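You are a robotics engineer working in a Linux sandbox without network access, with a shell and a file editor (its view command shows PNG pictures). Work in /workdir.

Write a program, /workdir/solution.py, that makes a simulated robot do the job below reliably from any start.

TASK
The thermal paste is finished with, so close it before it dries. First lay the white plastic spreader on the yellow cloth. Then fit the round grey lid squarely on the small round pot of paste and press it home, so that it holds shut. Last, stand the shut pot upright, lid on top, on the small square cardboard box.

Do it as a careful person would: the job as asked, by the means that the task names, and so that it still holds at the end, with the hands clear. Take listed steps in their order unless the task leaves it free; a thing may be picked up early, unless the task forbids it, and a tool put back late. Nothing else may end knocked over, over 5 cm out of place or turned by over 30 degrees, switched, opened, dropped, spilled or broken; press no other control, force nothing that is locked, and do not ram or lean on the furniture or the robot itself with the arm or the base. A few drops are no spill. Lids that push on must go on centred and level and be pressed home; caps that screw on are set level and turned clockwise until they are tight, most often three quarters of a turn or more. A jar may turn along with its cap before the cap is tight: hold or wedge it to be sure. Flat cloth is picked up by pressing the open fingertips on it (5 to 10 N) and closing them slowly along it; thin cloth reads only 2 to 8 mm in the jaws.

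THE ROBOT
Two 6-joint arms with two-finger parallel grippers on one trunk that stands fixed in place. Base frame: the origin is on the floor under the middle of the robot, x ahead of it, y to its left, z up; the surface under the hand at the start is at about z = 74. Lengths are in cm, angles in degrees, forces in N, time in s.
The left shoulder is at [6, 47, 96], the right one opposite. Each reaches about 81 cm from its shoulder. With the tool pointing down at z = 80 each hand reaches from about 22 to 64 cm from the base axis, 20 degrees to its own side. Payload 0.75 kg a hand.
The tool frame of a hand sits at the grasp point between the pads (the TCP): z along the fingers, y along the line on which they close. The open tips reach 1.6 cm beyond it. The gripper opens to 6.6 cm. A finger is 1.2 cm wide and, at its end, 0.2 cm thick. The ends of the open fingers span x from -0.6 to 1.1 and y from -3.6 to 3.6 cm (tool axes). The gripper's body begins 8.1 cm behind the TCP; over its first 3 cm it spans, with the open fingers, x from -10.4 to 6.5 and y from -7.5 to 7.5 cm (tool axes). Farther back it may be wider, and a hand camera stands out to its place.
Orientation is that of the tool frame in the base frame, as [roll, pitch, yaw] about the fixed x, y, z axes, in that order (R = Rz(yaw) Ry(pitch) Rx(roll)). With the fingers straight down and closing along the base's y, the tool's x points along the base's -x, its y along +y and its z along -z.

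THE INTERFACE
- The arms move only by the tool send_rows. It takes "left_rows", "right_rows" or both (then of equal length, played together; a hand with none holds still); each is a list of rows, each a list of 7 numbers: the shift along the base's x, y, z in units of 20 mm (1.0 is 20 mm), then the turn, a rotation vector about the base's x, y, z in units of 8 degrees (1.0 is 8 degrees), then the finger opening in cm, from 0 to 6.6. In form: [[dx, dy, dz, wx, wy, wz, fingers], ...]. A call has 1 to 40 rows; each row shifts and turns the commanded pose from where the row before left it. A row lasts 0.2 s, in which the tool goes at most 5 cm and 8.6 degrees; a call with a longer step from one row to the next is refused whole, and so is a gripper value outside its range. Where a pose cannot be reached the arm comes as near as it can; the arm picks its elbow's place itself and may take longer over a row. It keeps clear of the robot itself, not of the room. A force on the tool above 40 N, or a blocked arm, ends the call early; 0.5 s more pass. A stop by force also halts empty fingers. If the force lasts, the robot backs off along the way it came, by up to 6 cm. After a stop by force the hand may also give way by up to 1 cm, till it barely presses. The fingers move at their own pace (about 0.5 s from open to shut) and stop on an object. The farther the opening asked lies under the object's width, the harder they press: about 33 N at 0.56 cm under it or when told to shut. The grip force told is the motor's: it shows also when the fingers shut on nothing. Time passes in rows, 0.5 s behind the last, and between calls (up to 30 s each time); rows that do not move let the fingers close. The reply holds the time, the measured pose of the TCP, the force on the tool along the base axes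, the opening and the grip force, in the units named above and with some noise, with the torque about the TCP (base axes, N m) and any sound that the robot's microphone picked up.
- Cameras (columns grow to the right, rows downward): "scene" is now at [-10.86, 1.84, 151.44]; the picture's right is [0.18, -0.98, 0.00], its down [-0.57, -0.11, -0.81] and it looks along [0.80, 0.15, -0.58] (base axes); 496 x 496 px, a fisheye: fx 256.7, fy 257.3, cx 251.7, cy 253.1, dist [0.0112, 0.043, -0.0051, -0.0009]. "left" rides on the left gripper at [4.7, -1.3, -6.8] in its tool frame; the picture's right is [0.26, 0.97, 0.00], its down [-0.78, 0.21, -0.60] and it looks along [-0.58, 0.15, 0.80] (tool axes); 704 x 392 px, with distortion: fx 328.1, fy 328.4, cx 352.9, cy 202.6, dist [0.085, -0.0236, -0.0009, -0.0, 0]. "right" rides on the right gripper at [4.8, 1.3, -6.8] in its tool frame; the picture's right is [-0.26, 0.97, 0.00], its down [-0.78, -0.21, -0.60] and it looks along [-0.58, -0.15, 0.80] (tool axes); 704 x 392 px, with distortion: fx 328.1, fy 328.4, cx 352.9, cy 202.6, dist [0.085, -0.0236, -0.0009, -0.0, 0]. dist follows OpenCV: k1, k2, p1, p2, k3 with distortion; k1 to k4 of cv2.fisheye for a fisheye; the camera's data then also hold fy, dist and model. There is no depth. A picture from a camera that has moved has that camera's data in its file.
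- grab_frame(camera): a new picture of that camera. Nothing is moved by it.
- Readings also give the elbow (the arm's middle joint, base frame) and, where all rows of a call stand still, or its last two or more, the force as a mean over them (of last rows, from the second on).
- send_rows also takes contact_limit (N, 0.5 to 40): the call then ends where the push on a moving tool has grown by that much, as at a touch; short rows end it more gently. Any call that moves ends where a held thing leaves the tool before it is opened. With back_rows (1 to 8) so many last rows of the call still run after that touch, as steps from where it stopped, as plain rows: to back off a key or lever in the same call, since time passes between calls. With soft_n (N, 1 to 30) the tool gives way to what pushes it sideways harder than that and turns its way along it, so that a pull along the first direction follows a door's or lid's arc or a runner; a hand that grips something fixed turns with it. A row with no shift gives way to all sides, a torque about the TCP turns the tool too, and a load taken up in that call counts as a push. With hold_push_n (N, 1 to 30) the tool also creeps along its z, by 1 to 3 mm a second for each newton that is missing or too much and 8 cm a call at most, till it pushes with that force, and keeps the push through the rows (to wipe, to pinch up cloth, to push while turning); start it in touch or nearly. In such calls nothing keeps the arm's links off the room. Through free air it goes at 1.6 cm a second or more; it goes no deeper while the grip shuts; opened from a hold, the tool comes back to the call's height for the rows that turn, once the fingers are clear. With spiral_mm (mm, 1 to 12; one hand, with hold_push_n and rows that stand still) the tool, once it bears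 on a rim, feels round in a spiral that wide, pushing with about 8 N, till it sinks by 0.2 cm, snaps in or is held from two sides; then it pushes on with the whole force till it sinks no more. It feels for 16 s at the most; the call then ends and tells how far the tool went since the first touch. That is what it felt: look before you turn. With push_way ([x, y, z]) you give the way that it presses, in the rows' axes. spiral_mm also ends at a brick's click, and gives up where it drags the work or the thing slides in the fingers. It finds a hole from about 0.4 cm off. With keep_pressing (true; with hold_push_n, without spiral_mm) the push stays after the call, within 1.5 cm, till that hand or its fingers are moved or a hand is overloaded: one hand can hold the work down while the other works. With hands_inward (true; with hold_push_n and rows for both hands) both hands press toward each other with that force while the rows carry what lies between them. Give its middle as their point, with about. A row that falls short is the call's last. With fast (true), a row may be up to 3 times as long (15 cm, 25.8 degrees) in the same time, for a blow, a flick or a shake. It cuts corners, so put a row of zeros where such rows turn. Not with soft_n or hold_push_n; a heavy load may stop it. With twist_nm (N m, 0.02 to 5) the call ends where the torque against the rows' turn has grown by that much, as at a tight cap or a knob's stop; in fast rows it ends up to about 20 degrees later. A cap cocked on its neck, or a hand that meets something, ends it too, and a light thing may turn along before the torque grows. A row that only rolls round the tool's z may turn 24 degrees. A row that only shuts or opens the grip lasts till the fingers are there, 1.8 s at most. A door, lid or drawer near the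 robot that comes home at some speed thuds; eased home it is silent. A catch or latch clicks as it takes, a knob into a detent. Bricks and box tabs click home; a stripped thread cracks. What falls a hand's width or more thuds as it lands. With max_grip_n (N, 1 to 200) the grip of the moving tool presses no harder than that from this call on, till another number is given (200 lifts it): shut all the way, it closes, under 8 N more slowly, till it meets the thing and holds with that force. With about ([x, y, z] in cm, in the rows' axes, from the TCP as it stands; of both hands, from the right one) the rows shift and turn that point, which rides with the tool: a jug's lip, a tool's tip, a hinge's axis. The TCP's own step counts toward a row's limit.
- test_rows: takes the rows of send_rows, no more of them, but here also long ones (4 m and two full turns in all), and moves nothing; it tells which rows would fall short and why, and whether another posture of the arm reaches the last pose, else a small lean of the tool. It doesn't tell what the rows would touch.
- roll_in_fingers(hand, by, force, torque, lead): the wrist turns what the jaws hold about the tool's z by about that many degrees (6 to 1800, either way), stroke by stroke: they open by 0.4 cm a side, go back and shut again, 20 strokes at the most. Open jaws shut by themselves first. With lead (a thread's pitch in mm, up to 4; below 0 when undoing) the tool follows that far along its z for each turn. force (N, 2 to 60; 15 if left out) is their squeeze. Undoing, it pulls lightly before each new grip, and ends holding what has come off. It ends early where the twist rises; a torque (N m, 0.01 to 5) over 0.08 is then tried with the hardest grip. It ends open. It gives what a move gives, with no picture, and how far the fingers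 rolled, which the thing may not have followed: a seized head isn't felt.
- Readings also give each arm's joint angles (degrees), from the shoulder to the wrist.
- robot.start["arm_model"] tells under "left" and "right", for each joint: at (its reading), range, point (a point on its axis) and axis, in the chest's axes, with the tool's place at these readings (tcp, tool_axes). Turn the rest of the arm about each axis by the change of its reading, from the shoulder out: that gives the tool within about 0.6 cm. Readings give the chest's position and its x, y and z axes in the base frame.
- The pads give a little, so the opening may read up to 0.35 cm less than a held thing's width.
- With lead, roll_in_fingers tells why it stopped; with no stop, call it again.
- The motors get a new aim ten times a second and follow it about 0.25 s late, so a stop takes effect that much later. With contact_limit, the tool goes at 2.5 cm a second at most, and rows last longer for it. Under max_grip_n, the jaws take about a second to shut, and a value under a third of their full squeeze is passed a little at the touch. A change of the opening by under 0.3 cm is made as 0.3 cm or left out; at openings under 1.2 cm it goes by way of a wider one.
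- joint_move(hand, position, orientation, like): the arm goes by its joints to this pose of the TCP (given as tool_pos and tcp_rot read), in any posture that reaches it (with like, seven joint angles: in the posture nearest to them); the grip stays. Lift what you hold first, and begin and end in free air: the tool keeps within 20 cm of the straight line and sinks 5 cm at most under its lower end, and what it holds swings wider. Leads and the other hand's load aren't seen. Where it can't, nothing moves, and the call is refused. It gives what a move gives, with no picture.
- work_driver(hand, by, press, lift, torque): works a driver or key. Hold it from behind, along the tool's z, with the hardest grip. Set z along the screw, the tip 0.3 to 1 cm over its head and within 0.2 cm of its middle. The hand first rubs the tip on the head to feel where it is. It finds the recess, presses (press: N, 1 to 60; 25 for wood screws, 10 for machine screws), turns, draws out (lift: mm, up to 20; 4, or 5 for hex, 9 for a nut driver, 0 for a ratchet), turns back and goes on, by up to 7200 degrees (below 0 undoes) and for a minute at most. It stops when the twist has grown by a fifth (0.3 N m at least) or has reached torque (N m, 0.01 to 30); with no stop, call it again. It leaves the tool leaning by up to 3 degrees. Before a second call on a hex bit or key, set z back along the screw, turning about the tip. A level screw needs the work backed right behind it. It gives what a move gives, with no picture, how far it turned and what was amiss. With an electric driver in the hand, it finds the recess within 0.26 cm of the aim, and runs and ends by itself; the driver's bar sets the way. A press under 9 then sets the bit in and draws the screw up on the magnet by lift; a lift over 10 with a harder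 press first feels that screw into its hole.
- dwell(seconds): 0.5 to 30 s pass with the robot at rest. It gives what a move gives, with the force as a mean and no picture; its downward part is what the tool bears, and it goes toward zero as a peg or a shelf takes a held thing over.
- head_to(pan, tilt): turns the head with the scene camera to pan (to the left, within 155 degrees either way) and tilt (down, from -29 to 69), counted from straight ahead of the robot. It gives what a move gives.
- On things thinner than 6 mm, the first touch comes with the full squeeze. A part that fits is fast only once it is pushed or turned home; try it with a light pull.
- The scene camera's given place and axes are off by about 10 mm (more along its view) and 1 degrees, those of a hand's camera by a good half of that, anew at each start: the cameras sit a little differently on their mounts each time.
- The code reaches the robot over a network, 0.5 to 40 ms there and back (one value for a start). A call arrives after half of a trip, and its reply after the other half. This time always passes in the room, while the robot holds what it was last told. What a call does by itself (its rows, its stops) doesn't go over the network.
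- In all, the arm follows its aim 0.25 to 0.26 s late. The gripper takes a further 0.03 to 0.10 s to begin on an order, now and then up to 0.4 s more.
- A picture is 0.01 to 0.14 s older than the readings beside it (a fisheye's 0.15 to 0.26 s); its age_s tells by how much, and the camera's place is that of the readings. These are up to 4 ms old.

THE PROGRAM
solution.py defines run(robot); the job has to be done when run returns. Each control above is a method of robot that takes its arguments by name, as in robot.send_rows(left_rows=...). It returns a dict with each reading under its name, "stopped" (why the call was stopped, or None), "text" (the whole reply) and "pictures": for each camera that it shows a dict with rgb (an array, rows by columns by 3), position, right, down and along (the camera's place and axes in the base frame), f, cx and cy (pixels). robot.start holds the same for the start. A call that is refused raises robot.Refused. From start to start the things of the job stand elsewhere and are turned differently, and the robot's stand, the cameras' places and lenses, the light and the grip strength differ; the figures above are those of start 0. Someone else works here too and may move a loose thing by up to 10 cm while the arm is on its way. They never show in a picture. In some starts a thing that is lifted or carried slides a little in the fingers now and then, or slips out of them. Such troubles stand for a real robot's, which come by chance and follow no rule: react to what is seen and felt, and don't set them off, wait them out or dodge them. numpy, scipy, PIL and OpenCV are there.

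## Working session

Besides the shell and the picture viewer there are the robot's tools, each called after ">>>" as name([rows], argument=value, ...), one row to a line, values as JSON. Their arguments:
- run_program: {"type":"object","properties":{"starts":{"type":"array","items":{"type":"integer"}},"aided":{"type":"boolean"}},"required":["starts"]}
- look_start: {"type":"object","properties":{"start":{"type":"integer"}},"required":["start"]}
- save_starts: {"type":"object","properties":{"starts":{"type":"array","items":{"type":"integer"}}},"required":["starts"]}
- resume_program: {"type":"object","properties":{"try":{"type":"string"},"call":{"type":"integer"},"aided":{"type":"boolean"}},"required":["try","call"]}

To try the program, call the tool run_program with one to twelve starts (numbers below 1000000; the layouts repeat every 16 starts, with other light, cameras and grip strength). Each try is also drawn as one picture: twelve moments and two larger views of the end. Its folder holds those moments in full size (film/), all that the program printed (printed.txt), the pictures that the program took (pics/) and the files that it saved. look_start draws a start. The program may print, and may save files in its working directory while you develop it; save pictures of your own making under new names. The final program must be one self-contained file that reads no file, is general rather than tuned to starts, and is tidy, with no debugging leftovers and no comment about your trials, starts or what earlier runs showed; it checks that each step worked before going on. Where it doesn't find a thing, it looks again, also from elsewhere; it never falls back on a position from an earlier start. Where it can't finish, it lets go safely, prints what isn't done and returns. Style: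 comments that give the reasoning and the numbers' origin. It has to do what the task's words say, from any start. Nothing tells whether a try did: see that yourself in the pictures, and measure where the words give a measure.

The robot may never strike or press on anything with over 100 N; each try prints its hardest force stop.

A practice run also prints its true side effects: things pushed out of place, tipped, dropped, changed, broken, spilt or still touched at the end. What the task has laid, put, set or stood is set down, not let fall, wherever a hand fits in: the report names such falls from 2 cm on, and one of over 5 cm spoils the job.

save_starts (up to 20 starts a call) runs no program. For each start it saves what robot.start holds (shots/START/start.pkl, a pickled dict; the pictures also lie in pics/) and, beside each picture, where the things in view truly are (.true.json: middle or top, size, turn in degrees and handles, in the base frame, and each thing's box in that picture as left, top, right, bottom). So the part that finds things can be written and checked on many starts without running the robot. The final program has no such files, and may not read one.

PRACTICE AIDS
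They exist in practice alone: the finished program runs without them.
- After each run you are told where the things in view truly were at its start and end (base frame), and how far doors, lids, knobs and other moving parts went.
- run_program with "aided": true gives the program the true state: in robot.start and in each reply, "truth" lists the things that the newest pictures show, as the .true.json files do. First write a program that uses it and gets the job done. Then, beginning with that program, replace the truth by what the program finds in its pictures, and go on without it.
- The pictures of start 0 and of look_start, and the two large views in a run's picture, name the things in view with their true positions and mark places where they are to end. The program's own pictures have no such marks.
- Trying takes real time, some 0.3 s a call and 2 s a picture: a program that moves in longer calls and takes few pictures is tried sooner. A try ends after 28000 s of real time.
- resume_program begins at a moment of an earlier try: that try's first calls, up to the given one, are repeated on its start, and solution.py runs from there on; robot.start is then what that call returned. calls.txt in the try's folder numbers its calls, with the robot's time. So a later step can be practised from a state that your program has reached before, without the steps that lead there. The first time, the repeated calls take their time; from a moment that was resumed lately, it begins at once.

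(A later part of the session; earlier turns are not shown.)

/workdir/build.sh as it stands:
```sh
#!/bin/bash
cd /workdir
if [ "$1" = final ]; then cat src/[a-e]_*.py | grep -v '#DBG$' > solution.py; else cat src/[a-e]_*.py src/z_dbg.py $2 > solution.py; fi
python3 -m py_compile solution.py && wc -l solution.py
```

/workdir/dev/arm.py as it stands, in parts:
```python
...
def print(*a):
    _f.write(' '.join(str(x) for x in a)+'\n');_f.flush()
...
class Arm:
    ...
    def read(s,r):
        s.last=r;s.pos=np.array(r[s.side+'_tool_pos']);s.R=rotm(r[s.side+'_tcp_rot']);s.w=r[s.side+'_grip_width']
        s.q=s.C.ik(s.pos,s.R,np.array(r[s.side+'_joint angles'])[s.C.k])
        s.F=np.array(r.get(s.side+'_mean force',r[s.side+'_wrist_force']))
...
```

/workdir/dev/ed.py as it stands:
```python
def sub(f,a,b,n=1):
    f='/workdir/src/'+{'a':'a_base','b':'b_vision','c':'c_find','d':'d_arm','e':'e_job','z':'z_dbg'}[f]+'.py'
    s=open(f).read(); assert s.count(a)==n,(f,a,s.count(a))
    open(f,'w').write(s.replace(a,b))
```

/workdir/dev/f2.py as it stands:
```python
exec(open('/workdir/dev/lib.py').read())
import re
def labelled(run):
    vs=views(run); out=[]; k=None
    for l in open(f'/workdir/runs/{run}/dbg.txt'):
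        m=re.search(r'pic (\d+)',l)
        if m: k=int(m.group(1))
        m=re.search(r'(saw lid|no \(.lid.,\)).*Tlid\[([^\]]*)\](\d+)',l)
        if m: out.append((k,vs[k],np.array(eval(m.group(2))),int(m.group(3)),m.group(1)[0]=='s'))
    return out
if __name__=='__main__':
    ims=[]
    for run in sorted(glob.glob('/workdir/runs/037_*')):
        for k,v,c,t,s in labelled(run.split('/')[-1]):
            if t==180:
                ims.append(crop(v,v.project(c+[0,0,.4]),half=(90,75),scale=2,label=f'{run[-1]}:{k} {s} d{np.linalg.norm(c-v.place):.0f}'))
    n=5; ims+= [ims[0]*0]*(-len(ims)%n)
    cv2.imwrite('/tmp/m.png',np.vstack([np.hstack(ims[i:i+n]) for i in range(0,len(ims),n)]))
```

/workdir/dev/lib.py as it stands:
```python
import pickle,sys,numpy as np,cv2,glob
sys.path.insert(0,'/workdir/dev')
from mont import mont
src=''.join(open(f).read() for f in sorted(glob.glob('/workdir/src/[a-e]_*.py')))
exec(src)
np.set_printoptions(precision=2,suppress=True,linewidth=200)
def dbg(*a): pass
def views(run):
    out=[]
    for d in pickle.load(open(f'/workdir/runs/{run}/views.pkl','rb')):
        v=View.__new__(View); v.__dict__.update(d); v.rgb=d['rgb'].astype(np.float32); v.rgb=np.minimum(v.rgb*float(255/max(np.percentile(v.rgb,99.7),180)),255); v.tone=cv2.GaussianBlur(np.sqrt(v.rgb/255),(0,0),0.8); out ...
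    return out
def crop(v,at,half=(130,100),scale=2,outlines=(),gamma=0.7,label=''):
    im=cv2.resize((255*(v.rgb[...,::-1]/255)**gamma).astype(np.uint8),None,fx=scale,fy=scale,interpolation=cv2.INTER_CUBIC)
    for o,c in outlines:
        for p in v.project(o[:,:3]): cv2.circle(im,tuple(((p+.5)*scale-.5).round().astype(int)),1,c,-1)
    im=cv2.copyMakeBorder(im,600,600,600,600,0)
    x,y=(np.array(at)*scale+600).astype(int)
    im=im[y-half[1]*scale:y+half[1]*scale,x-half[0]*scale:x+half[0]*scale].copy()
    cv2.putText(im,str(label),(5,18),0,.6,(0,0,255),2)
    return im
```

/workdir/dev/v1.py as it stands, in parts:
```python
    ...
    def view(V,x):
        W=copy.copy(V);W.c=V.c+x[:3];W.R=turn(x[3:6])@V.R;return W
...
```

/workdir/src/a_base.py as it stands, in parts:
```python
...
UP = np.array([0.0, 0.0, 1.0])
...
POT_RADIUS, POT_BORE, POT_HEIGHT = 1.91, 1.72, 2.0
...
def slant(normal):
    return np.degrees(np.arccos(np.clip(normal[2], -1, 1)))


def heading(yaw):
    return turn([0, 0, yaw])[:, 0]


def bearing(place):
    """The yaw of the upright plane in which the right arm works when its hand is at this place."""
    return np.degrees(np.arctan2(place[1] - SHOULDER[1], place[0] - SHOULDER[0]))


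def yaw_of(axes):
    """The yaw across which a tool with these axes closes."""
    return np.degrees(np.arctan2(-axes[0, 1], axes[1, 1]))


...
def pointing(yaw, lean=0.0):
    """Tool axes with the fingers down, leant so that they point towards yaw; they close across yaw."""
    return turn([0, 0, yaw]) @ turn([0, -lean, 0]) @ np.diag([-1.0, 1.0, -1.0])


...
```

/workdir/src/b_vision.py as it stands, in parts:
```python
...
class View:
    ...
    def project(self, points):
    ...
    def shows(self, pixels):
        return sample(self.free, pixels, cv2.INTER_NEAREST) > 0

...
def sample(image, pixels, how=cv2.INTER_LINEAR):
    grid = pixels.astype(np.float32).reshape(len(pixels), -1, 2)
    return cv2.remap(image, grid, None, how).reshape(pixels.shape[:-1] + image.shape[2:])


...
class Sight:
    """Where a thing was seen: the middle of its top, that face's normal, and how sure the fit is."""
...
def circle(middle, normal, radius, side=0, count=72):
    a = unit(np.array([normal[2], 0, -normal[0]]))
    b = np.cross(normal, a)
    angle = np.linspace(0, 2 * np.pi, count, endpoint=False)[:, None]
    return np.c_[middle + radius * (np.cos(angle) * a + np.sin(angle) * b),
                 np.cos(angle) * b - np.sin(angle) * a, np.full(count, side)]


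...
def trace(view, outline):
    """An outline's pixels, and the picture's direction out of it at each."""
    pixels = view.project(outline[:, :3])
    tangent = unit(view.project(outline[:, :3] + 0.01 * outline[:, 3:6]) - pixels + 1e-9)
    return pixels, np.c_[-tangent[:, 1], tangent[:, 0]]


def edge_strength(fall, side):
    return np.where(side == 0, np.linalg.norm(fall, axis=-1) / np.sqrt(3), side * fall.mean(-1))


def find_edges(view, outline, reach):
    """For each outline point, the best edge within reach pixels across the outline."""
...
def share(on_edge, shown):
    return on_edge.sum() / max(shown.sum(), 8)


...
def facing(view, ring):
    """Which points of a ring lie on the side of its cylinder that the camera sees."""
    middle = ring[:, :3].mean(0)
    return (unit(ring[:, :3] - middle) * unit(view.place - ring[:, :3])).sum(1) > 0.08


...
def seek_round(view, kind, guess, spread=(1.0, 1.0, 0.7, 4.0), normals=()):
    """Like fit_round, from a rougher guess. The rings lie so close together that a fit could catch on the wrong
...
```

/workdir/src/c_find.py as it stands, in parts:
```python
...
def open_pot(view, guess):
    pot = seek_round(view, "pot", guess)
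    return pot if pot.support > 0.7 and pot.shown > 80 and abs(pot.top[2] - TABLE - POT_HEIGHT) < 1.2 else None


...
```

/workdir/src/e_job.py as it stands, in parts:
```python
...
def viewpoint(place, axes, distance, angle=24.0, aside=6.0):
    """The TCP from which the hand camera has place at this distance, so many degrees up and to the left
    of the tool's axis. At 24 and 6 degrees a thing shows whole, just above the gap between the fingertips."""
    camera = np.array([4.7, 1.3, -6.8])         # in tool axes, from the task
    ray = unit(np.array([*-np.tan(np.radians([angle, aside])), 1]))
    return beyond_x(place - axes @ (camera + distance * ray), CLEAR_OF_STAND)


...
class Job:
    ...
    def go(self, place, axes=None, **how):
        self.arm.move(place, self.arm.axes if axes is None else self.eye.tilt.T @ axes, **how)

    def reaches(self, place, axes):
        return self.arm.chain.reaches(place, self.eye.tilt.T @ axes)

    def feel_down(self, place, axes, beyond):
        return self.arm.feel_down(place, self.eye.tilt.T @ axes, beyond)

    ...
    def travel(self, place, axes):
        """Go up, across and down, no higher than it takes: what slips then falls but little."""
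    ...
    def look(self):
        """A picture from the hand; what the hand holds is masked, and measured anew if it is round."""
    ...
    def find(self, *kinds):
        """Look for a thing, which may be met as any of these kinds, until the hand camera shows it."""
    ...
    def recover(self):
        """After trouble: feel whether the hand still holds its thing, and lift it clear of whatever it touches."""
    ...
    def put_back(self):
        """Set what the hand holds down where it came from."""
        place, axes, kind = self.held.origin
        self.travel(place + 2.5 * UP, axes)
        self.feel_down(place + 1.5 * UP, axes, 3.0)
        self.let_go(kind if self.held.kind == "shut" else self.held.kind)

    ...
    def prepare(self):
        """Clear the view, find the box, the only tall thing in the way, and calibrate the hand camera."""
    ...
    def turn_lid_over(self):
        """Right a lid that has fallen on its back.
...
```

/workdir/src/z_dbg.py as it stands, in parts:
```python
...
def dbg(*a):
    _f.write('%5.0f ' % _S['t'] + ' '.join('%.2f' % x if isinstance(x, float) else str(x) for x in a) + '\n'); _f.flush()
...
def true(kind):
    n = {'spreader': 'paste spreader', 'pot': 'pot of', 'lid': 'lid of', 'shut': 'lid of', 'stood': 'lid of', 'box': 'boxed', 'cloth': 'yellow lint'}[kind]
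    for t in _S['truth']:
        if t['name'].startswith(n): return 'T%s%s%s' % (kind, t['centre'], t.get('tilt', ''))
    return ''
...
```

View /tmp/m.png

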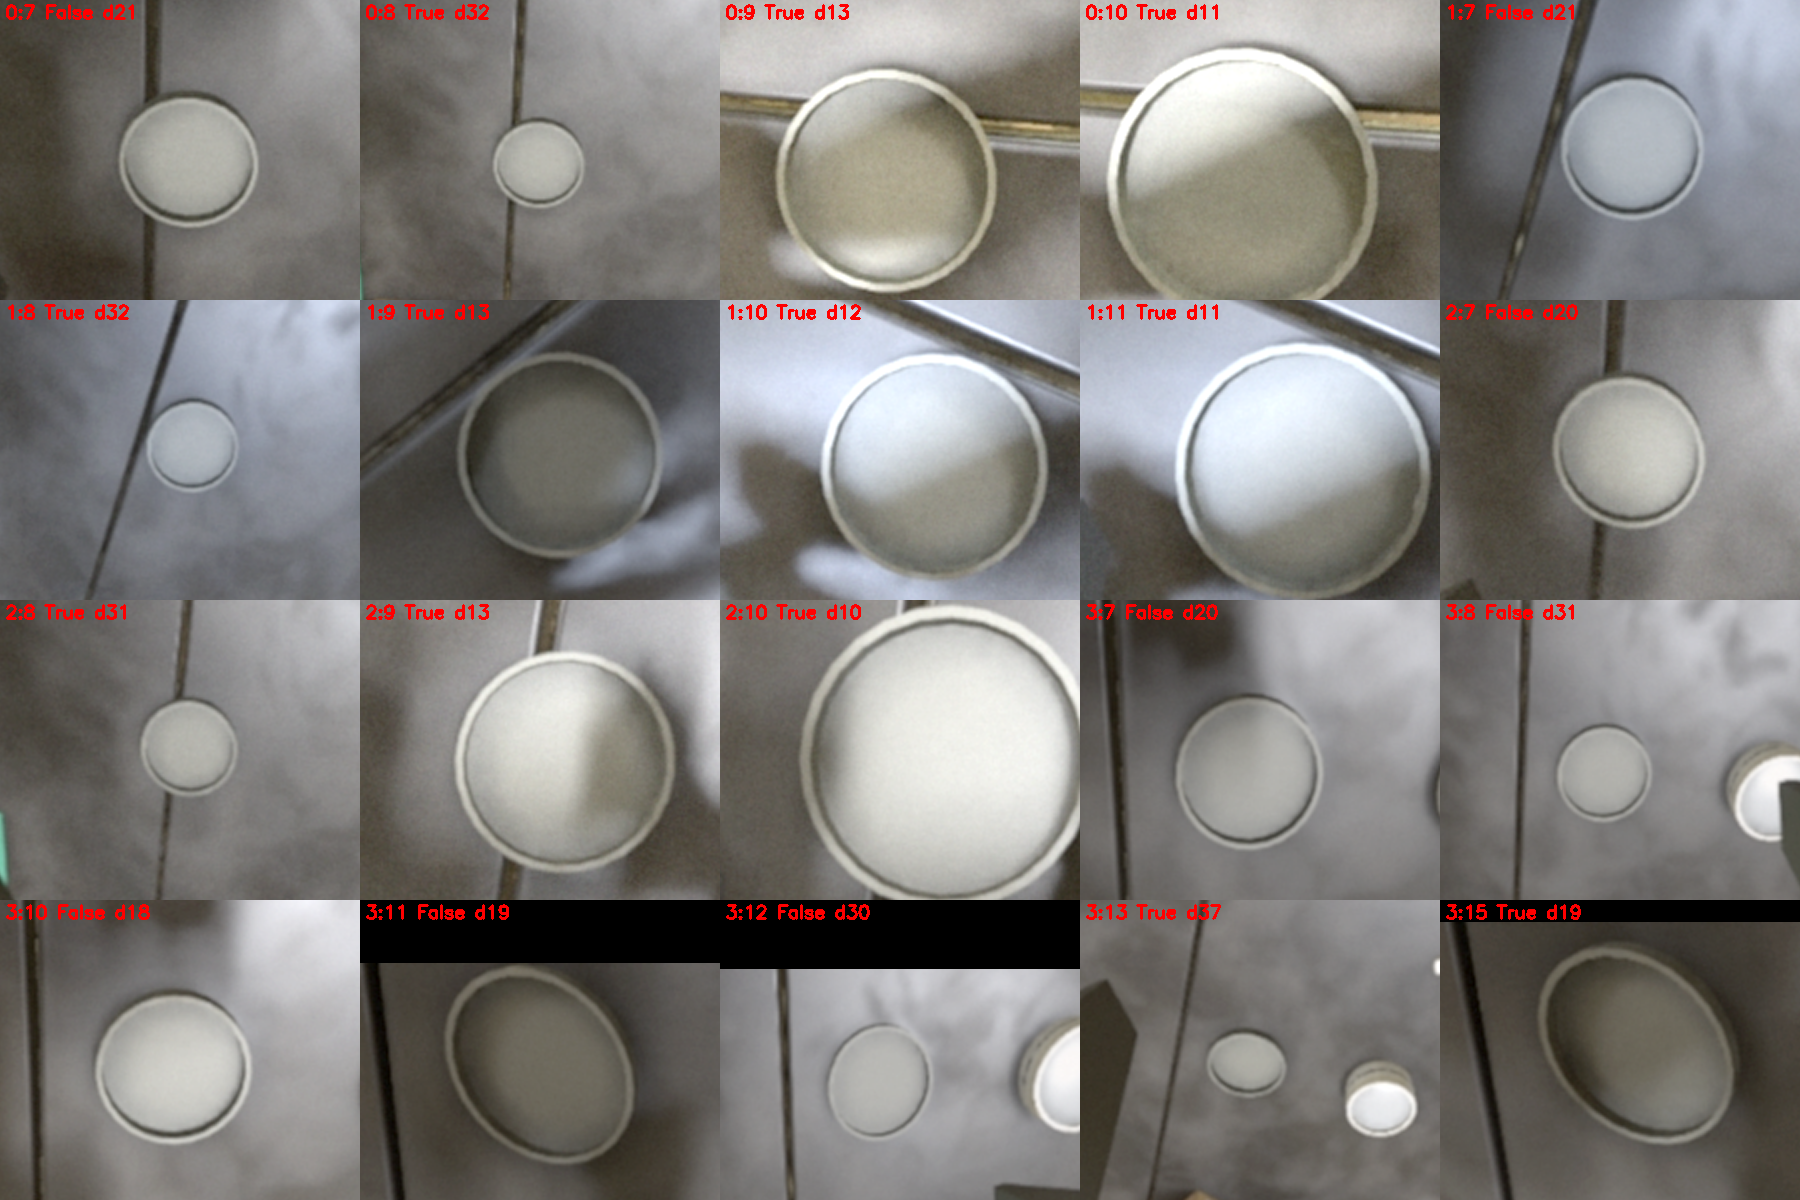

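```bash
cd /workdir && cat > /tmp/e4.py <<'EOF'
import sys; sys.path.insert(0,'/workdir/dev')
from ed import sub
sub('e', """        poses = [(middle + 1.5 * heading(yaw_of(axes)) - axes @ self.held.top, axes) for axes in ways]
""", """        poses = [(middle + 2 * heading(yaw_of(axes)) - axes @ self.held.top, axes) for axes in ways]
""")
sub('e', """        self.travel(place + 1.5 * UP, axes)
        dbg('swung', true('lid'))  #DBG
        self.feel_down(place, axes, 1.0)
        dbg('on edge', true('lid'))  #DBG
        self.go(self.arm.place - 3 * heading(yaw_of(axes)) - UP, stride=0.4, feeling=True)
""", """        stroke = -2.5 * heading(yaw_of(axes)) - UP
        self.travel(place - 0.8 * stroke, axes)
        dbg('swung', true('lid'))  #DBG
        self.go(place + 1.6 * stroke, axes, stride=0.4, feeling=True)
""")
EOF
python3 /tmp/e4.py
cat > dev/f1.py <<'EOF'
def _truth(name):
    return next((t for t in _S['truth'] if t['name'].startswith(name)), None)
def _run(robot):
    job = Job(robot); job.prepare(); job.find('pot'); job.find('lid')
    for k in range(2):
        try:
            job.turn_lid_over()
            place = job.known['lid'].top; place[2] = 74.7
            for d in (30, 13, 19):
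                axes = next(a for a in (pointing(bearing(place), l) for l in range(0, 51, 10)) if job.reaches(viewpoint(place, a, d), a))
                job.travel(viewpoint(place, axes, d), axes); view = job.look()
                t = _truth('lid of')
                if t: place = np.array(t['centre']) + [0, 0, 0.35]
                dbg('saw lid', true('lid'))
            job.known['lid'] = seek_round(view, 'lid', Sight(place, UP), (1, 1, 0.1, 0.3))
        except (Trouble, robot.Refused) as t:
            dbg('TROUBLE', t); job.recover()
            if job.held: job.put_back()
            return
EOF
./build.sh dev dev/f1.py
```

```text
1541 solution.py
```

>>> run_program(starts=[4,5,6,7,8,9], aided=true)

```text
start 4: the program ran to its end; ended at 81 s after 59 calls; force stops 0; side effects: none; picture: runs/038_start4/film.png
truly, at the start (base frame, cm): paste spreader middle [28.0, -18.4, 74.2], turned -137.0 degrees; yellow lint-free cloth middle [30.5, 3.7, 74.1], its own corners [[22.3, -4.6, 74.1], [37.7, -4.5, 74.1], [38.2, 11.0, 74.1], [22.8, 10.9, 74.1]], 100% lying open; pot of thermal paste middle [35.9, -20.5, 74.9], turned 50.0 degrees; boxed cooler middle [50.0, -28.6, 78.5], turned -29.0 degrees; lid of the paste pot middle [36.0, -29.0, 74.3], turned 0.0 degrees; network card middle [47.2, -49.9, 75.1], turned 0.0 degrees; yellow-tagged hard disk middle [48.8, 7.5, 75.3], turned 90.0 degrees; usb stick middle [56.0, -13.0, 74.4], turned 0.0 degrees; white-tagged hard disk middle [48.8, 19.5, 75.3], turned 90.0 degrees; dusting brush middle [61.0, -51.7, 74.6], turned 90.0 degrees; bottle of cleaning alcohol trigger middle [60.9, 28.0, 92.0], turned to -0.0 degrees (shut 0.0, open 20.0)
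truly, at the end (base frame, cm): paste spreader middle [28.0, -18.4, 74.2], turned -137.0 degrees; yellow lint-free cloth middle [30.5, 3.7, 74.1], its own corners [[22.3, -4.6, 74.1], [37.7, -4.5, 74.1], [38.2, 11.0, 74.1], [22.8, 10.9, 74.1]], 100% lying open; pot of thermal paste middle [35.9, -20.5, 74.9], turned 50.0 degrees; boxed cooler middle [50.0, -28.6, 78.5], turned -29.0 degrees; lid of the paste pot middle [35.2, -27.1, 74.3], turned -90.0 degrees; usb stick middle [56.0, -13.0, 74.4], turned 0.0 degrees; network card middle [47.2, -49.9, 75.1], turned 0.0 degrees; dusting brush middle [61.0, -51.7, 74.6], turned 90.0 degrees; yellow-tagged hard disk middle [48.8, 7.5, 75.3], turned 90.0 degrees; bottle of cleaning alcohol trigger middle [60.9, 28.0, 92.0], turned to -0.0 degrees (shut 0.0, open 20.0); case screw middle [44.0, 51.9, 74.8], turned 0.0 degrees; case screw middle [44.0, 54.2, 74.8], turned 51.0 degrees; case screw middle [46.0, 52.1, 74.8], turned 17.0 degrees; screw dish middle [46.0, 53.0, 74.9], turned 0.0 degrees; case screw middle [46.0, 54.0, 74.8], turned 68.0 degrees; case screw middle [48.0, 51.9, 74.8], turned 34.0 degrees
truly, parts that move: bottle of cleaning alcohol trigger turns from 0 (shut) to 20 (open) degrees: -0 at the start, -0 to -0 on the way, -0 at the end

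start 5: the program ran to its end; ended at 57 s after 40 calls; force stops 0; side effects: none; picture: runs/038_start5/film.png
truly, at the start (base frame, cm): paste spreader middle [40.0, -12.8, 74.2], turned 13.0 degrees; yellow lint-free cloth middle [35.5, 3.7, 74.1], its own corners [[27.3, -4.6, 74.1], [42.7, -4.5, 74.1], [43.2, 11.0, 74.1], [27.8, 10.9, 74.1]], 100% lying open; pot of thermal paste middle [33.3, -20.6, 74.9], turned -12.0 degrees; boxed cooler middle [67.1, -29.2, 78.5], turned -26.0 degrees; lid of the paste pot middle [41.0, -29.0, 74.3], turned 0.0 degrees; network card middle [52.2, -49.9, 75.1], turned 0.0 degrees; usb stick middle [61.0, -13.0, 74.4], turned 0.0 degrees; yellow-tagged hard disk middle [53.8, 7.5, 75.3], turned 90.0 degrees; dusting brush middle [66.0, -51.7, 74.6], turned 90.0 degrees; white-tagged hard disk middle [53.8, 19.5, 75.3], turned 90.0 degrees; eight gigabyte memory module middle [50.0, -65.0, 74.4], turned 0.0 degrees
truly, at the end (base frame, cm): paste spreader middle [40.0, -12.8, 74.2], turned 13.0 degrees; yellow lint-free cloth middle [35.5, 3.7, 74.1], its own corners [[27.3, -4.6, 74.1], [42.7, -4.5, 74.1], [43.2, 11.0, 74.1], [27.8, 10.9, 74.1]], 100% lying open; pot of thermal paste middle [33.3, -20.6, 74.9], turned -12.0 degrees; boxed cooler middle [67.1, -29.2, 78.5], turned -26.0 degrees; lid of the paste pot middle [40.2, -29.1, 74.3], turned 1.0 degrees; network card middle [52.2, -49.9, 75.1], turned 0.0 degrees; dusting brush middle [66.0, -51.7, 74.6], turned 90.0 degrees; eight gigabyte memory module middle [50.0, -65.0, 74.4], turned 0.0 degrees; yellow-tagged hard disk middle [53.8, 7.5, 75.3], turned 90.0 degrees; green antistatic mat top [61.0, -53.0, 74.2], turned 0.0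 degrees; screw dish middle [51.0, 53.0, 74.9], turned 0.0 degrees; bottle of cleaning alcohol trigger middle [65.9, 28.0, 92.0], turned to -0.0 degrees (shut 0.0, open 20.0); white-tagged hard disk middle [53.8, 19.5, 75.3], turned 90.0 degrees
truly, parts that move: bottle of cleaning alcohol trigger turns from 0 (shut) to 20 (open) degrees: -0 at the start, -0 to -0 on the way, -0 at the end; monitor power button slides from 0 (shut) to 2 (open) mm: -0 at the start, -0 to -0 on the way, -0 at the end

start 6: the program ran to its end; ended at 80 s after 58 calls; force stops 0; side effects: none; picture: runs/038_start6/film.png
truly, at the start (base frame, cm): paste spreader middle [38.3, -10.6, 74.2], turned 172.0 degrees; yellow lint-free cloth middle [35.5, 3.7, 74.1], its own corners [[27.3, -4.6, 74.1], [42.7, -4.5, 74.1], [43.2, 11.0, 74.1], [27.8, 10.9, 74.1]], 100% lying open; pot of thermal paste middle [32.9, -16.3, 74.9], turned 39.0 degrees; boxed cooler middle [53.7, -23.7, 78.5], turned 18.0 degrees; lid of the paste pot middle [41.0, -29.0, 74.3], turned 0.0 degrees; yellow-tagged hard disk middle [53.8, 7.5, 75.3], turned 90.0 degrees; white-tagged hard disk middle [53.8, 19.5, 75.3], turned 90.0 degrees; network card middle [52.2, -49.9, 75.1], turned 0.0 degrees; dusting brush middle [66.0, -51.7, 74.6], turned 90.0 degrees; usb stick middle [61.0, -13.0, 74.4], turned 0.0 degrees; eight gigabyte memory module middle [50.0, -65.0, 74.4], turned 0.0 degrees; bottle of cleaning alcohol middle [69.0, 28.0, 85.2], turned 0.0 degrees; green antistatic mat top [61.0, -53.0, 74.2], turned 0.0 degrees
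truly, at the end (base frame, cm): paste spreader middle [38.3, -10.6, 74.2], turned 172.0 degrees; yellow lint-free cloth middle [35.5, 3.7, 74.1], its own corners [[27.3, -4.6, 74.1], [42.7, -4.5, 74.1], [43.2, 11.0, 74.1], [27.8, 10.9, 74.1]], 100% lying open; pot of thermal paste middle [32.9, -16.3, 74.9], turned 39.0 degrees; boxed cooler middle [53.7, -23.7, 78.5], turned 18.0 degrees; lid of the paste pot middle [39.8, -29.9, 74.3], turned 62.0 degrees; network card middle [52.2, -49.9, 75.1], turned 0.0 degrees; usb stick middle [61.0, -13.0, 74.4], turned 0.0 degrees; eight gigabyte memory module middle [50.0, -65.0, 74.4], turned 0.0 degrees; yellow-tagged hard disk middle [53.8, 7.5, 75.3], turned 90.0 degrees; case screw middle [49.0, 51.9, 74.8], turned 0.0 degrees; green antistatic mat top [61.0, -53.0, 74.2], turned 0.0 degrees; case screw middle [49.0, 54.2, 74.8], turned 51.0 degrees; case screw middle [51.0, 52.1, 74.8], turned 17.0 degrees; screw dish middle [51.0, 53.0, 74.9], turned 0.0 degrees; bottle of cleaning alcohol trigger middle [65.9, 28.0, 92.0], turned to -0.0 degrees (shut 0.0, open 20.0); case screw middle [51.0, 54.0, 74.8], turned 68.0 degrees
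truly, parts that move: bottle of cleaning alcohol trigger turns from 0 (shut) to 20 (open) degrees: -0 at the start, -0 to -0 on the way, -0 at the end

start 7: the program ran to its end; ended at 126 s after 96 calls; force stops 0; side effects: none; picture: runs/038_start7/film.png
truly, at the start (base frame, cm): paste spreader middle [31.7, -11.0, 74.2], turned -26.0 degrees; yellow lint-free cloth middle [30.5, 3.7, 74.1], its own corners [[22.3, -4.6, 74.1], [37.7, -4.5, 74.1], [38.2, 11.0, 74.1], [22.8, 10.9, 74.1]], 100% lying open; pot of thermal paste middle [33.2, -21.4, 74.9], turned -148.0 degrees; boxed cooler middle [53.9, -29.0, 78.5], turned 172.0 degrees; lid of the paste pot middle [36.0, -29.0, 74.3], turned 0.0 degrees; usb stick middle [56.0, -13.0, 74.4], turned 0.0 degrees; network card middle [47.2, -49.9, 75.1], turned 0.0 degrees; yellow-tagged hard disk middle [48.8, 7.5, 75.3], turned 90.0 degrees; white-tagged hard disk middle [48.8, 19.5, 75.3], turned 90.0 degrees; dusting brush middle [61.0, -51.7, 74.6], turned 90.0 degrees; bottle of cleaning alcohol trigger middle [60.9, 28.0, 92.0], turned to -0.0 degrees (shut 0.0, open 20.0); test monitor middle [83.8, -19.5, 93.2], turned 0.0 degrees
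truly, at the end (base frame, cm): 
truly, parts that move: bottle of cleaning alcohol trigger turns from 0 (shut) to 20 (open) degrees: -0 at the start, -0 to -0 on the way, -0 at the end

start 8: the program ran to its end; ended at 104 s after 75 calls; force stops 0; side effects: none; picture: runs/038_start8/film.png
truly, at the start (base frame, cm): paste spreader middle [37.8, -10.0, 74.2], turned 50.0 degrees; yellow lint-free cloth middle [35.5, 3.7, 74.1], its own corners [[27.3, -4.6, 74.1], [42.7, -4.5, 74.1], [43.2, 11.0, 74.1], [27.8, 10.9, 74.1]], 100% lying open; pot of thermal paste middle [38.3, -17.5, 74.9], turned 67.0 degrees; boxed cooler middle [65.2, -26.4, 78.5], turned 106.0 degrees; lid of the paste pot middle [41.0, -29.0, 74.3], turned 0.0 degrees; network card middle [52.2, -49.9, 75.1], turned 0.0 degrees; usb stick middle [61.0, -13.0, 74.4], turned 0.0 degrees; dusting brush middle [66.0, -51.7, 74.6], turned 90.0 degrees; yellow-tagged hard disk middle [53.8, 7.5, 75.3], turned 90.0 degrees; white-tagged hard disk middle [53.8, 19.5, 75.3], turned 90.0 degrees; eight gigabyte memory module middle [50.0, -65.0, 74.4], turned 0.0 degrees
truly, at the end (base frame, cm): paste spreader middle [37.8, -10.0, 74.2], turned 50.0 degrees; yellow lint-free cloth middle [35.5, 3.7, 74.1], its own corners [[27.3, -4.6, 74.1], [42.7, -4.5, 74.1], [43.2, 11.0, 74.1], [27.8, 10.9, 74.1]], 100% lying open; pot of thermal paste middle [38.3, -17.5, 74.9], turned 67.0 degrees; boxed cooler middle [65.2, -26.4, 78.5], turned 106.0 degrees; lid of the paste pot middle [38.9, -30.8, 74.3], turned 0.0 degrees; network card middle [52.2, -49.9, 75.1], turned 0.0 degrees; usb stick middle [61.0, -13.0, 74.4], turned 0.0 degrees; dusting brush middle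 [66.0, -51.7, 74.6], turned 90.0 degrees; eight gigabyte memory module middle [50.0, -65.0, 74.4], turned 0.0 degrees; screw dish middle [51.0, 53.0, 74.9], turned 0.0 degrees; bottle of cleaning alcohol trigger middle [65.9, 28.0, 92.0], turned to -0.0 degrees (shut 0.0, open 20.0); green antistatic mat top [61.0, -53.0, 74.2], turned 0.0 degrees; yellow-tagged hard disk middle [53.8, 7.5, 75.3], turned 90.0 degrees; white-tagged hard disk middle [53.8, 19.5, 75.3], turned 90.0 degrees
truly, parts that move: bottle of cleaning alcohol trigger turns from 0 (shut) to 20 (open) degrees: -0 at the start, -0 to -0 on the way, -0 at the end; monitor power button slides from 0 (shut) to 2 (open) mm: -0 at the start, -0 to -0 on the way, -0 at the end

start 9: the program ran to its end; ended at 68 s after 51 calls; force stops 0; side effects: none; picture: runs/038_start9/film.png
truly, at the start (base frame, cm): paste spreader middle [45.8, -14.2, 74.2], turned 54.0 degrees; yellow lint-free cloth middle [40.5, 3.7, 74.1], its own corners [[32.3, -4.6, 74.1], [47.7, -4.5, 74.1], [48.2, 11.0, 74.1], [32.8, 10.9, 74.1]], 100% lying open; pot of thermal paste middle [37.6, -26.3, 74.9], turned 172.0 degrees; boxed cooler middle [70.9, -30.5, 78.5], turned 93.0 degrees; lid of the paste pot middle [46.0, -29.0, 74.3], turned 0.0 degrees; network card middle [57.2, -49.9, 75.1], turned 0.0 degrees; usb stick middle [66.0, -13.0, 74.4], turned 0.0 degrees; yellow-tagged hard disk middle [58.8, 7.5, 75.3], turned 90.0 degrees; dusting brush middle [71.0, -51.7, 74.6], turned 90.0 degrees; white-tagged hard disk middle [58.8, 19.5, 75.3], turned 90.0 degrees
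truly, at the end (base frame, cm): 
truly, parts that move: bottle of cleaning alcohol trigger turns from 0 (shut) to 20 (open) degrees: -0 at the start, -0 to -0 on the way, -0 at the end; monitor power button slides from 0 (shut) to 2 (open) mm: -0 at the start, -0 to -0 on the way, -0 at the end
```

```bash
cd /workdir && for d in runs/038_*; do echo "## $d"; grep -h "TROUBLE\|swung\|on edge\|drawn\|turned\|STOP\|SHORT\|AGAIN\|Error" $d/dbg.txt | cut -c1-150; done
```

```text
## runs/038_start4
   56 swung Tlid[40.3, -29.3, 77.0]69
   60 drawn [ 2.01  1.83 12.15] Tlid[35.5, -27.3, 75.5]146
   63 turned Tlid[35.2, -27.1, 74.3]180
   76 TROUBLE there is no way for the hand to get there
## runs/038_start5
   50 TROUBLE the fingers missed the lid
## runs/038_start6
   53 swung Tlid[40.0, -25.0, 76.1]70
   57 drawn [-8.78  6.59 15.62] Tlid[39.9, -29.7, 74.8]166
   61 turned Tlid[39.8, -29.9, 74.3]180
   74 TROUBLE there is no way for the hand to get there
## runs/038_start7
   53 swung Tlid[39.9, -29.3, 76.8]71
   57 drawn [ 5.94 -4.25 12.99] Tlid[35.5, -27.1, 75.3]152
   60 turned Tlid[35.3, -27.0, 74.3]180
   94 AGAIN [ 0.32 -0.65  0.19]
  111 swung Tlid[39.5, -26.9, 77.0]108
  116 drawn [  4.08 -10.72  24.28] Tlid[35.2, -24.3, 76.1]90
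  119 turned 
## runs/038_start8
   52 swung Tlid[39.7, -23.0, 76.9]77
   57 drawn [ 3.36  7.15 11.37] Tlid[39.2, -28.5, 75.2]154
   60 turned 
   90 swung Tlid[38.6, -24.1, 76.3]104
   94 drawn [ 3.29 -0.31 20.05] Tlid[39.1, -30.2, 75.5]35
   97 turned Tlid[38.9, -30.8, 74.3]0
## runs/038_start9
   42 AGAIN [-0.46 -0.26  0.17]
   57 swung Tlid[46.5, -24.7, 76.9]71
   62 drawn [ 9.54  9.42 13.01] Tlid[46.2, -30.1, 75.3]151
   63 SHORT ["right hand out of reach, approached as far as the arm can: row 1 (row 1: the arm can't take that pose from this posture; short by 0.0 cm
   63 TROUBLE the arm fell short
```

```bash
cd /workdir && tail -12 runs/038_start4/dbg.txt | cut -c1-170; echo; tail -22 runs/038_start5/dbg.txt | cut -c1-170; echo; tail -8 runs/038_start9/dbg.txt | cut -c1-400; grep -h "choose\|gripped\|SLID" runs/038_start[6-9]/dbg.txt | cut -c1-150
```

```text
   62 MOVED lid of the paste pot [35.5, -27.3, 75.5] [35.2, -27.1, 74.3] 180 tcp [ 33.65 -27.74  75.58]
   63 turned Tlid[35.2, -27.1, 74.3]180
   68   pic 7
   68 saw lid Tlid[35.2, -27.1, 74.3]180
   70   pic 8
   70 saw lid Tlid[35.2, -27.1, 74.3]180
   72   pic 9
   72 saw lid Tlid[35.2, -27.1, 74.3]180
   72 choose [ 35.72 -26.04  75.32] [-20.57  19.04  92.78] (-25,) room 1.30
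   76   pic 10
   76   saw lid [ 34.76 -26.72  74.31] yaw 0 slant 27.0 s 0.82 tilt [-1.07 -1.61 -0.01] Tlid[35.2, -27.1, 74.3]180
   76 TROUBLE there is no way for the hand to get there

   12   pic 1
   12   saw cloth [36.79  5.64 74.  ] yaw 78 slant 0.0 s 0.98 tilt [0. 0. 0.] Tcloth[35.5, 3.7, 74.1]
   12 choose [34.5   1.83 79.03] [  7.81 -13.62  59.33] () room 1.50
   21 calib [-1.04 -0.28  1.27  0.14  0.39 -0.17] 1.00
   28   pic 2
   28   saw box [ 67.93 -28.88  84.07] yaw 62 slant 0.0 s 0.88 tilt [0. 0. 0.] Tbox[67.1, -29.2, 78.5]0
   31   pic 3
   31   saw pot [ 33.26 -19.89  76.01] yaw 0 slant 0.0 s 0.94 tilt [-1.34  2.45  0.  ] Tpot[33.3, -20.6, 74.9]0
   33   pic 4
   33   saw lid [ 41.16 -28.79  74.75] yaw 0 slant 0.0 s 0.96 tilt [-1.82  2.71 -0.01] Tlid[41.0, -29.0, 74.3]0
   33 choose [ 41.65 -28.53  75.6 ] [-5.97 24.52 26.95] (-25,) room 1.50
   36   pic 5
   36   saw lid [ 41.39 -28.24  74.37] yaw 0 slant 0.0 s 1.00 tilt [ 2.56 -1.43  0.03] Tlid[41.0, -29.0, 74.3]0
   39   pic 6
   39   saw lid [ 41.04 -28.56  74.22] yaw 0 slant 0.0 s 0.96 tilt [-1.48  1.78  0.01] Tlid[41.0, -29.0, 74.3]0
   43    feel [0.18 0.05 0.98] z 76.05 -6.30
   44    feel [0.21 0.07 0.94] z 76.01 -5.30
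   45    feel [0.27 0.1  0.91] z 75.98 -2.50
   46    feel [0.35 0.12 0.87] z 75.94 -2.50
   47    feel [0.37 0.12 0.86] z 75.93 -0.70
   50  gripped lid 0.00 [ 41.93 -28.16  76.1 ] Tlid[40.2, -29.1, 74.3]0
   50 TROUBLE the fingers missed the lid

   48    feel [-0.42 -0.2   0.16] z 75.75 10.90
   50  gripped lid 4.14 [ 46.36 -28.86  75.77] Tlid[46.0, -29.0, 74.4]0
   52 choose [ 46.42 -27.99  76.52] [ 32.85 -36.49  79.3 ] () room 1.50
   57 swung Tlid[46.5, -24.7, 76.9]71
   62 SLID lid of the paste pot [-0.26 -0.01  1.4 ] [-0.03  0.26  1.09] [46.2, -30.1, 75.3] 151 w 4.09
   62 drawn [ 9.54  9.42 13.01] Tlid[46.2, -30.1, 75.3]151
   63 SHORT ["right hand out of reach, approached as far as the arm can: row 1 (row 1: the arm can't take that pose from this posture; short by 0.0 cm and 3.0 degrees)"] [ 46.36 -30.91  76.04] [ 45.97 -32.27  74.14]
   63 TROUBLE the arm fell short
   12 choose [33.26  0.91 79.03] [  7.89 -13.59  59.96] () room 1.50
   32 choose [ 40.74 -28.62  75.74] [-31.96   9.41 144.17] (-25,) room 1.50
   47  gripped lid 4.11 [ 39.62 -28.54  75.62] Tlid[40.9, -29.2, 74.4]0
   48 choose [ 41.27 -27.64  77.15] [ 34.08 -35.81  82.28] () room 1.50
   57 SLID lid of the paste pot [ 0.9  -0.09  1.66] [-0.36  0.25  1.78] [39.9, -29.7, 74.8] 166 w 4.11
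   69 choose [ 39.88 -29.92  75.75] [-25.23  15.79 113.79] (-25,) room 1.50
   12 choose [27.38  0.47 79.03] [  8.6  -13.32  65.31] () room 1.50
   31 choose [ 35.98 -28.46  75.75] [-19.81  19.49  89.37] (-25,) room 1.50
   45  gripped lid 4.10 [ 35.3  -28.51  75.51] Tlid[35.8, -29.1, 74.4]0
   46 choose [ 37.1  -29.63  76.88] [-11.4  -44.01 -27.53] () room 1.50
   52 SLID lid of the paste pot [ 0.09 -0.53  1.24] [0.39 1.31 1.1 ] [39.7, -29.2, 78.4] 71 w 4.10
   68 choose [ 35.46 -27.26  75.82] [ 18.61  20.16 -83.94] (-25,) room 1.50
   74 choose [ 36.18 -26.88  75.89] [-13.77  22.4   62.12] (-25,) room 0.50
  104  gripped lid 4.10 [ 35.21 -26.35  75.67] Tlid[35.3, -27.0, 74.4]180
  106 choose [ 36.46 -27.2   76.96] [ -9.97 -44.25 -24.08] () room 1.21
  110 SLID lid of the paste pot [-0.04 -0.43  1.36] [0.21 1.33 1.  ] [39.5, -26.7, 78.8] 108 w 4.10
   12 choose [31.73  2.25 79.03] [  8.16 -13.49  62.  ] () room 1.50
   32 choose [ 41.39 -28.63  75.84] [-5.99 24.52 27.  ] (-25,) room 1.50
   45  gripped lid 4.09 [ 41.13 -28.19  75.67] Tlid[40.9, -28.9, 74.4]0
   46 choose [ 40.94 -27.77  76.84] [ 34.18 -35.75  82.53] () room 1.50
   51 SLID lid of the paste pot [-0.02 -0.61  1.34] [-0.08  1.61  2.66] [39.6, -23.3, 78.1] 76 w 4.09
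   67 choose [ 40.56 -29.38  75.35] [-5.89 24.53 26.58] (-25,) room 1.50
   83  gripped lid 4.12 [ 39.47 -28.57  75.56] Tlid[39.3, -29.3, 74.4]180
   84 choose [ 40.13 -28.4   76.62] [ 34.02 -35.84  82.13] () room 1.50
   88 SLID lid of the paste pot [-0.02 -0.68  1.2 ] [-0.06  1.63  2.52] [38.5, -24.0, 77.9] 104 w 4.12
   94 SLID lid of the paste pot [-0.06  1.63  2.52] [-0.77  1.62  2.02] [39.1, -30.2, 75.5] 35 w 4.10
   13 choose [37.94 -0.63 79.03] [  7.25 -13.81  55.07] () room 1.50
   32 choose [ 46.81 -28.84  75.63] [-5.23 24.63 23.6 ] (-25,) room 1.50
   50  gripped lid 4.14 [ 46.36 -28.86  75.77] Tlid[46.0, -29.0, 74.4]0
   52 choose [ 46.42 -27.99  76.52] [ 32.85 -36.49  79.3 ] () room 1.50
   62 SLID lid of the paste pot [-0.26 -0.01  1.4 ] [-0.03  0.26  1.09] [46.2, -30.1, 75.3] 151 w 4.09
```

```bash
cd /workdir && cat > dev/f3.py <<'EOF'
exec(open('/workdir/dev/f2.py').read().split("if __name__")[0])
def pots(run):
    vs=views(run); out=[]; k=None
    for l in open(f'/workdir/runs/{run}/dbg.txt'):
        m=re.search(r'pic (\d+)',l)
        if m: k=int(m.group(1))
        m=re.search(r'saw pot \[([^\]]*)\].*Tpot\[([^\]]*)\]0',l)
        if m: out.append((k,vs[k],np.array(m.group(1).split(),float)))
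    return out
def ring_share(view, ring, off=2, thr=0.02):
    pixels,outward=trace(view,ring)
    shown=view.shows(pixels)
    fall=sample(view.tone,pixels-off*outward)-sample(view.tone,pixels+off*outward)
    return share((edge_strength(fall,ring[:,6])>thr)&shown,shown), shown.sum()
def foot(view,pot):
    ring=circle(pot.top-POT_HEIGHT*pot.normal,pot.normal,POT_RADIUS,1); ring=ring[facing(view,ring)]
    if len(ring)<3: return (0,0,0)
    where,outward,found,shown=find_edges(view,ring,1.5)
    return round(share(found&shown,shown),2), shown.sum(), round(ring_share(view,ring)[0],2)
if __name__=='__main__':
    P=[]
    for run in sorted(glob.glob('/workdir/runs/03[4-8]_*')):
        run=run.split('/')[-1]
        try: pp=pots(run)
        except Exception as e: continue
        for k,v,c in pp:
            p=open_pot(v,Sight(c,UP))
            if p: P.append((*foot(v,p),round(p.support,2),round(np.linalg.norm(c-v.place)),run,k))
    P.sort(); print(len(P)); [print(p) for p in P[:12]]
    print('upside-down as pot')
    for run in ['036_start118']+[r.split('/')[-1] for r in sorted(glob.glob('/workdir/runs/03[78]_*'))]:
        for k,v,c,t,s in labelled(run):
            if t==180:
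                ray=c+[0,0,.35]-v.place; p=open_pot(v,Sight(v.place+ray*(76-v.place[2])/ray[2],UP))
                if p and np.linalg.norm((p.top-c)[:2])<3: print(run,k,'d%.0f'%np.linalg.norm(ray),foot(v,p),round(p.support,2),'z %.1f slant %.0f'%(p.top[2],slant(p.normal)))
EOF
python3 dev/f3.py
```

```text
71
(0, 0, 0, np.float64(1.0), 18, '036_start118', 8)
(np.float64(0.58), np.int64(24), np.float64(0.54), np.float64(0.9), 20, '036_start121', 13)
(np.float64(0.58), np.int64(26), np.float64(0.5), np.float64(0.89), 19, '036_start115', 8)
(np.float64(0.61), np.int64(23), np.float64(0.61), np.float64(0.95), 17, '036_start113', 143)
(np.float64(0.61), np.int64(23), np.float64(0.61), np.float64(0.95), 18, '036_start113', 15)
(np.float64(0.62), np.int64(26), np.float64(0.58), np.float64(0.9), 20, '038_start4', 3)
(np.float64(0.64), np.int64(25), np.float64(0.6), np.float64(0.94), 20, '038_start9', 3)
(np.float64(0.65), np.int64(20), np.float64(0.6), np.float64(0.95), 19, '036_start119', 8)
(np.float64(0.65), np.int64(23), np.float64(0.57), np.float64(0.95), 17, '036_start113', 127)
(np.float64(0.65), np.int64(23), np.float64(0.57), np.float64(0.95), 17, '036_start113', 207)
(np.float64(0.65), np.int64(23), np.float64(0.61), np.float64(0.94), 17, '036_start113', 47)
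(np.float64(0.65), np.int64(23), np.float64(0.61), np.float64(0.95), 17, '036_start113', 31)
upside-down as pot
036_start118 17 d21 (np.float64(0.07), np.int64(29), np.float64(0.0)) 0.83 z 76.5 slant 1
037_start0 7 d20 (np.float64(0.19), np.int64(26), np.float64(0.12)) 0.86 z 76.6 slant 1
037_start1 7 d20 (np.float64(0.12), np.int64(24), np.float64(0.17)) 0.83 z 76.8 slant 2
037_start1 9 d13 (0, 0, 0) 0.71 z 75.8 slant 7
037_start2 7 d20 (np.float64(0.26), np.int64(23), np.float64(0.09)) 0.87 z 76.7 slant 0
037_start3 7 d20 (np.float64(0.1), np.int64(21), np.float64(0.0)) 0.8 z 76.7 slant 2
037_start3 10 d18 (np.float64(0.04), np.int64(24), np.float64(0.08)) 0.8 z 76.5 slant 4
037_start3 11 d19 (np.float64(0.0), np.int64(19), np.float64(0.0)) 0.76 z 76.8 slant 2
038_start4 9 d20 (np.float64(0.08), np.int64(24), np.float64(0.0)) 0.73 z 76.6 slant 2
038_start6 9 d19 (np.float64(0.12), np.int64(25), np.float64(0.16)) 0.8 z 76.5 slant 2
```

```bash
cd /workdir && cat > dev/f4.py <<'EOF'
exec(open('/workdir/dev/f3.py').read().split("if __name__")[0])
def foot(view,pot):
    ring=circle(pot.top-POT_HEIGHT*pot.normal,pot.normal,POT_RADIUS); ring=ring[facing(view,ring)]
    if len(ring)<3: return (1,1,1,0)
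    return tuple(round(float(ring_share(view,ring,o,t)[0]),2) for o,t in ((3,0.03),(2,0.02),(1.5,0.02)))+(int(ring_share(view,ring)[1]),)
def inner(view,lid):
    out=[]
    for r in (1.9,1.94):
        ring=circle(lid.top,lid.normal,r,-1)
        where,outward,found,shown=find_edges(view,ring,1.5)
        px=np.linalg.norm(view.project(lid.top+0.1*view.axes[:,0])-view.project(lid.top))/0.1
        out.append(round(float(share(found&shown,shown)),2))
    a=view.project(circle(lid.top,lid.normal,2.0)[:,:3]); b=view.project(circle(lid.top,lid.normal,1.83)[:,:3]); sh=view.shows(a)&view.shows(b)
    out+= [round(float(share(((sample(view.tone,a)-sample(view.tone,b)).mean(1)>t)&sh,sh)),2) for t in (0.01,0.025)]
    return out
P=[];N=[]
for run in sorted(glob.glob('/workdir/runs/03[4-8]_*')):
    run=run.split('/')[-1]
    try: pp=pots(run); ll=labelled(run)
    except Exception as e: continue
    for k,v,c in pp[:5]:
        p=open_pot(v,Sight(c,UP))
        if p: P.append((*foot(v,p),round(float(p.support),2),round(np.linalg.norm(c-v.place)),run,k))
    for k,v,c,t,s in ll[:16]:
        if t not in (0,180) or abs(c[2]-74.3)>.2: continue
        d=np.linalg.norm(c-v.place)
        l=seek_round(v,'lid',Sight(c+[0,0,.35],UP))
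        if l.support>.7 and l.shown>55: N.append((t,*inner(v,l),round(float(l.support),2),round(d),round(slant(l.normal)),run,k))
        if t==180:
            ray=c+[0,0,.35]-v.place; p=open_pot(v,Sight(v.place+ray*(76-v.place[2])/ray[2],UP))
            if p and np.linalg.norm((p.top-c)[:2])<3: print('UD as pot',run,k,foot(v,p),round(p.support,2))
P.sort(); print(len(P)); [print(p) for p in P[:6]]
A=sorted([n for n in N if n[0]==0],key=lambda n:-n[3]); print(len(A)); [print(n) for n in A[:8]]
A=sorted([n for n in N if n[0]==180],key=lambda n:n[3]); print(len(A)); [print(n) for n in A]
EOF
python3 dev/f4.py
```

```text
Traceback (most recent call last):
  File "/workdir/dev/f4.py", line 1, in <module>
    exec(open('/workdir/dev/f3.py').read().split("if __name__")[0])
    ~~~~^^^^^^^^^^^^^^^^^^^^^^^^^^^^^^^^^^^^^^^^^^^^^^^^^^^^^^^^^^^
  File "<string>", line 1
    exec(open('/workdir/dev/f2.py').read().split("
                                                 ^
SyntaxError: unterminated string literal (detected at line 1)
```

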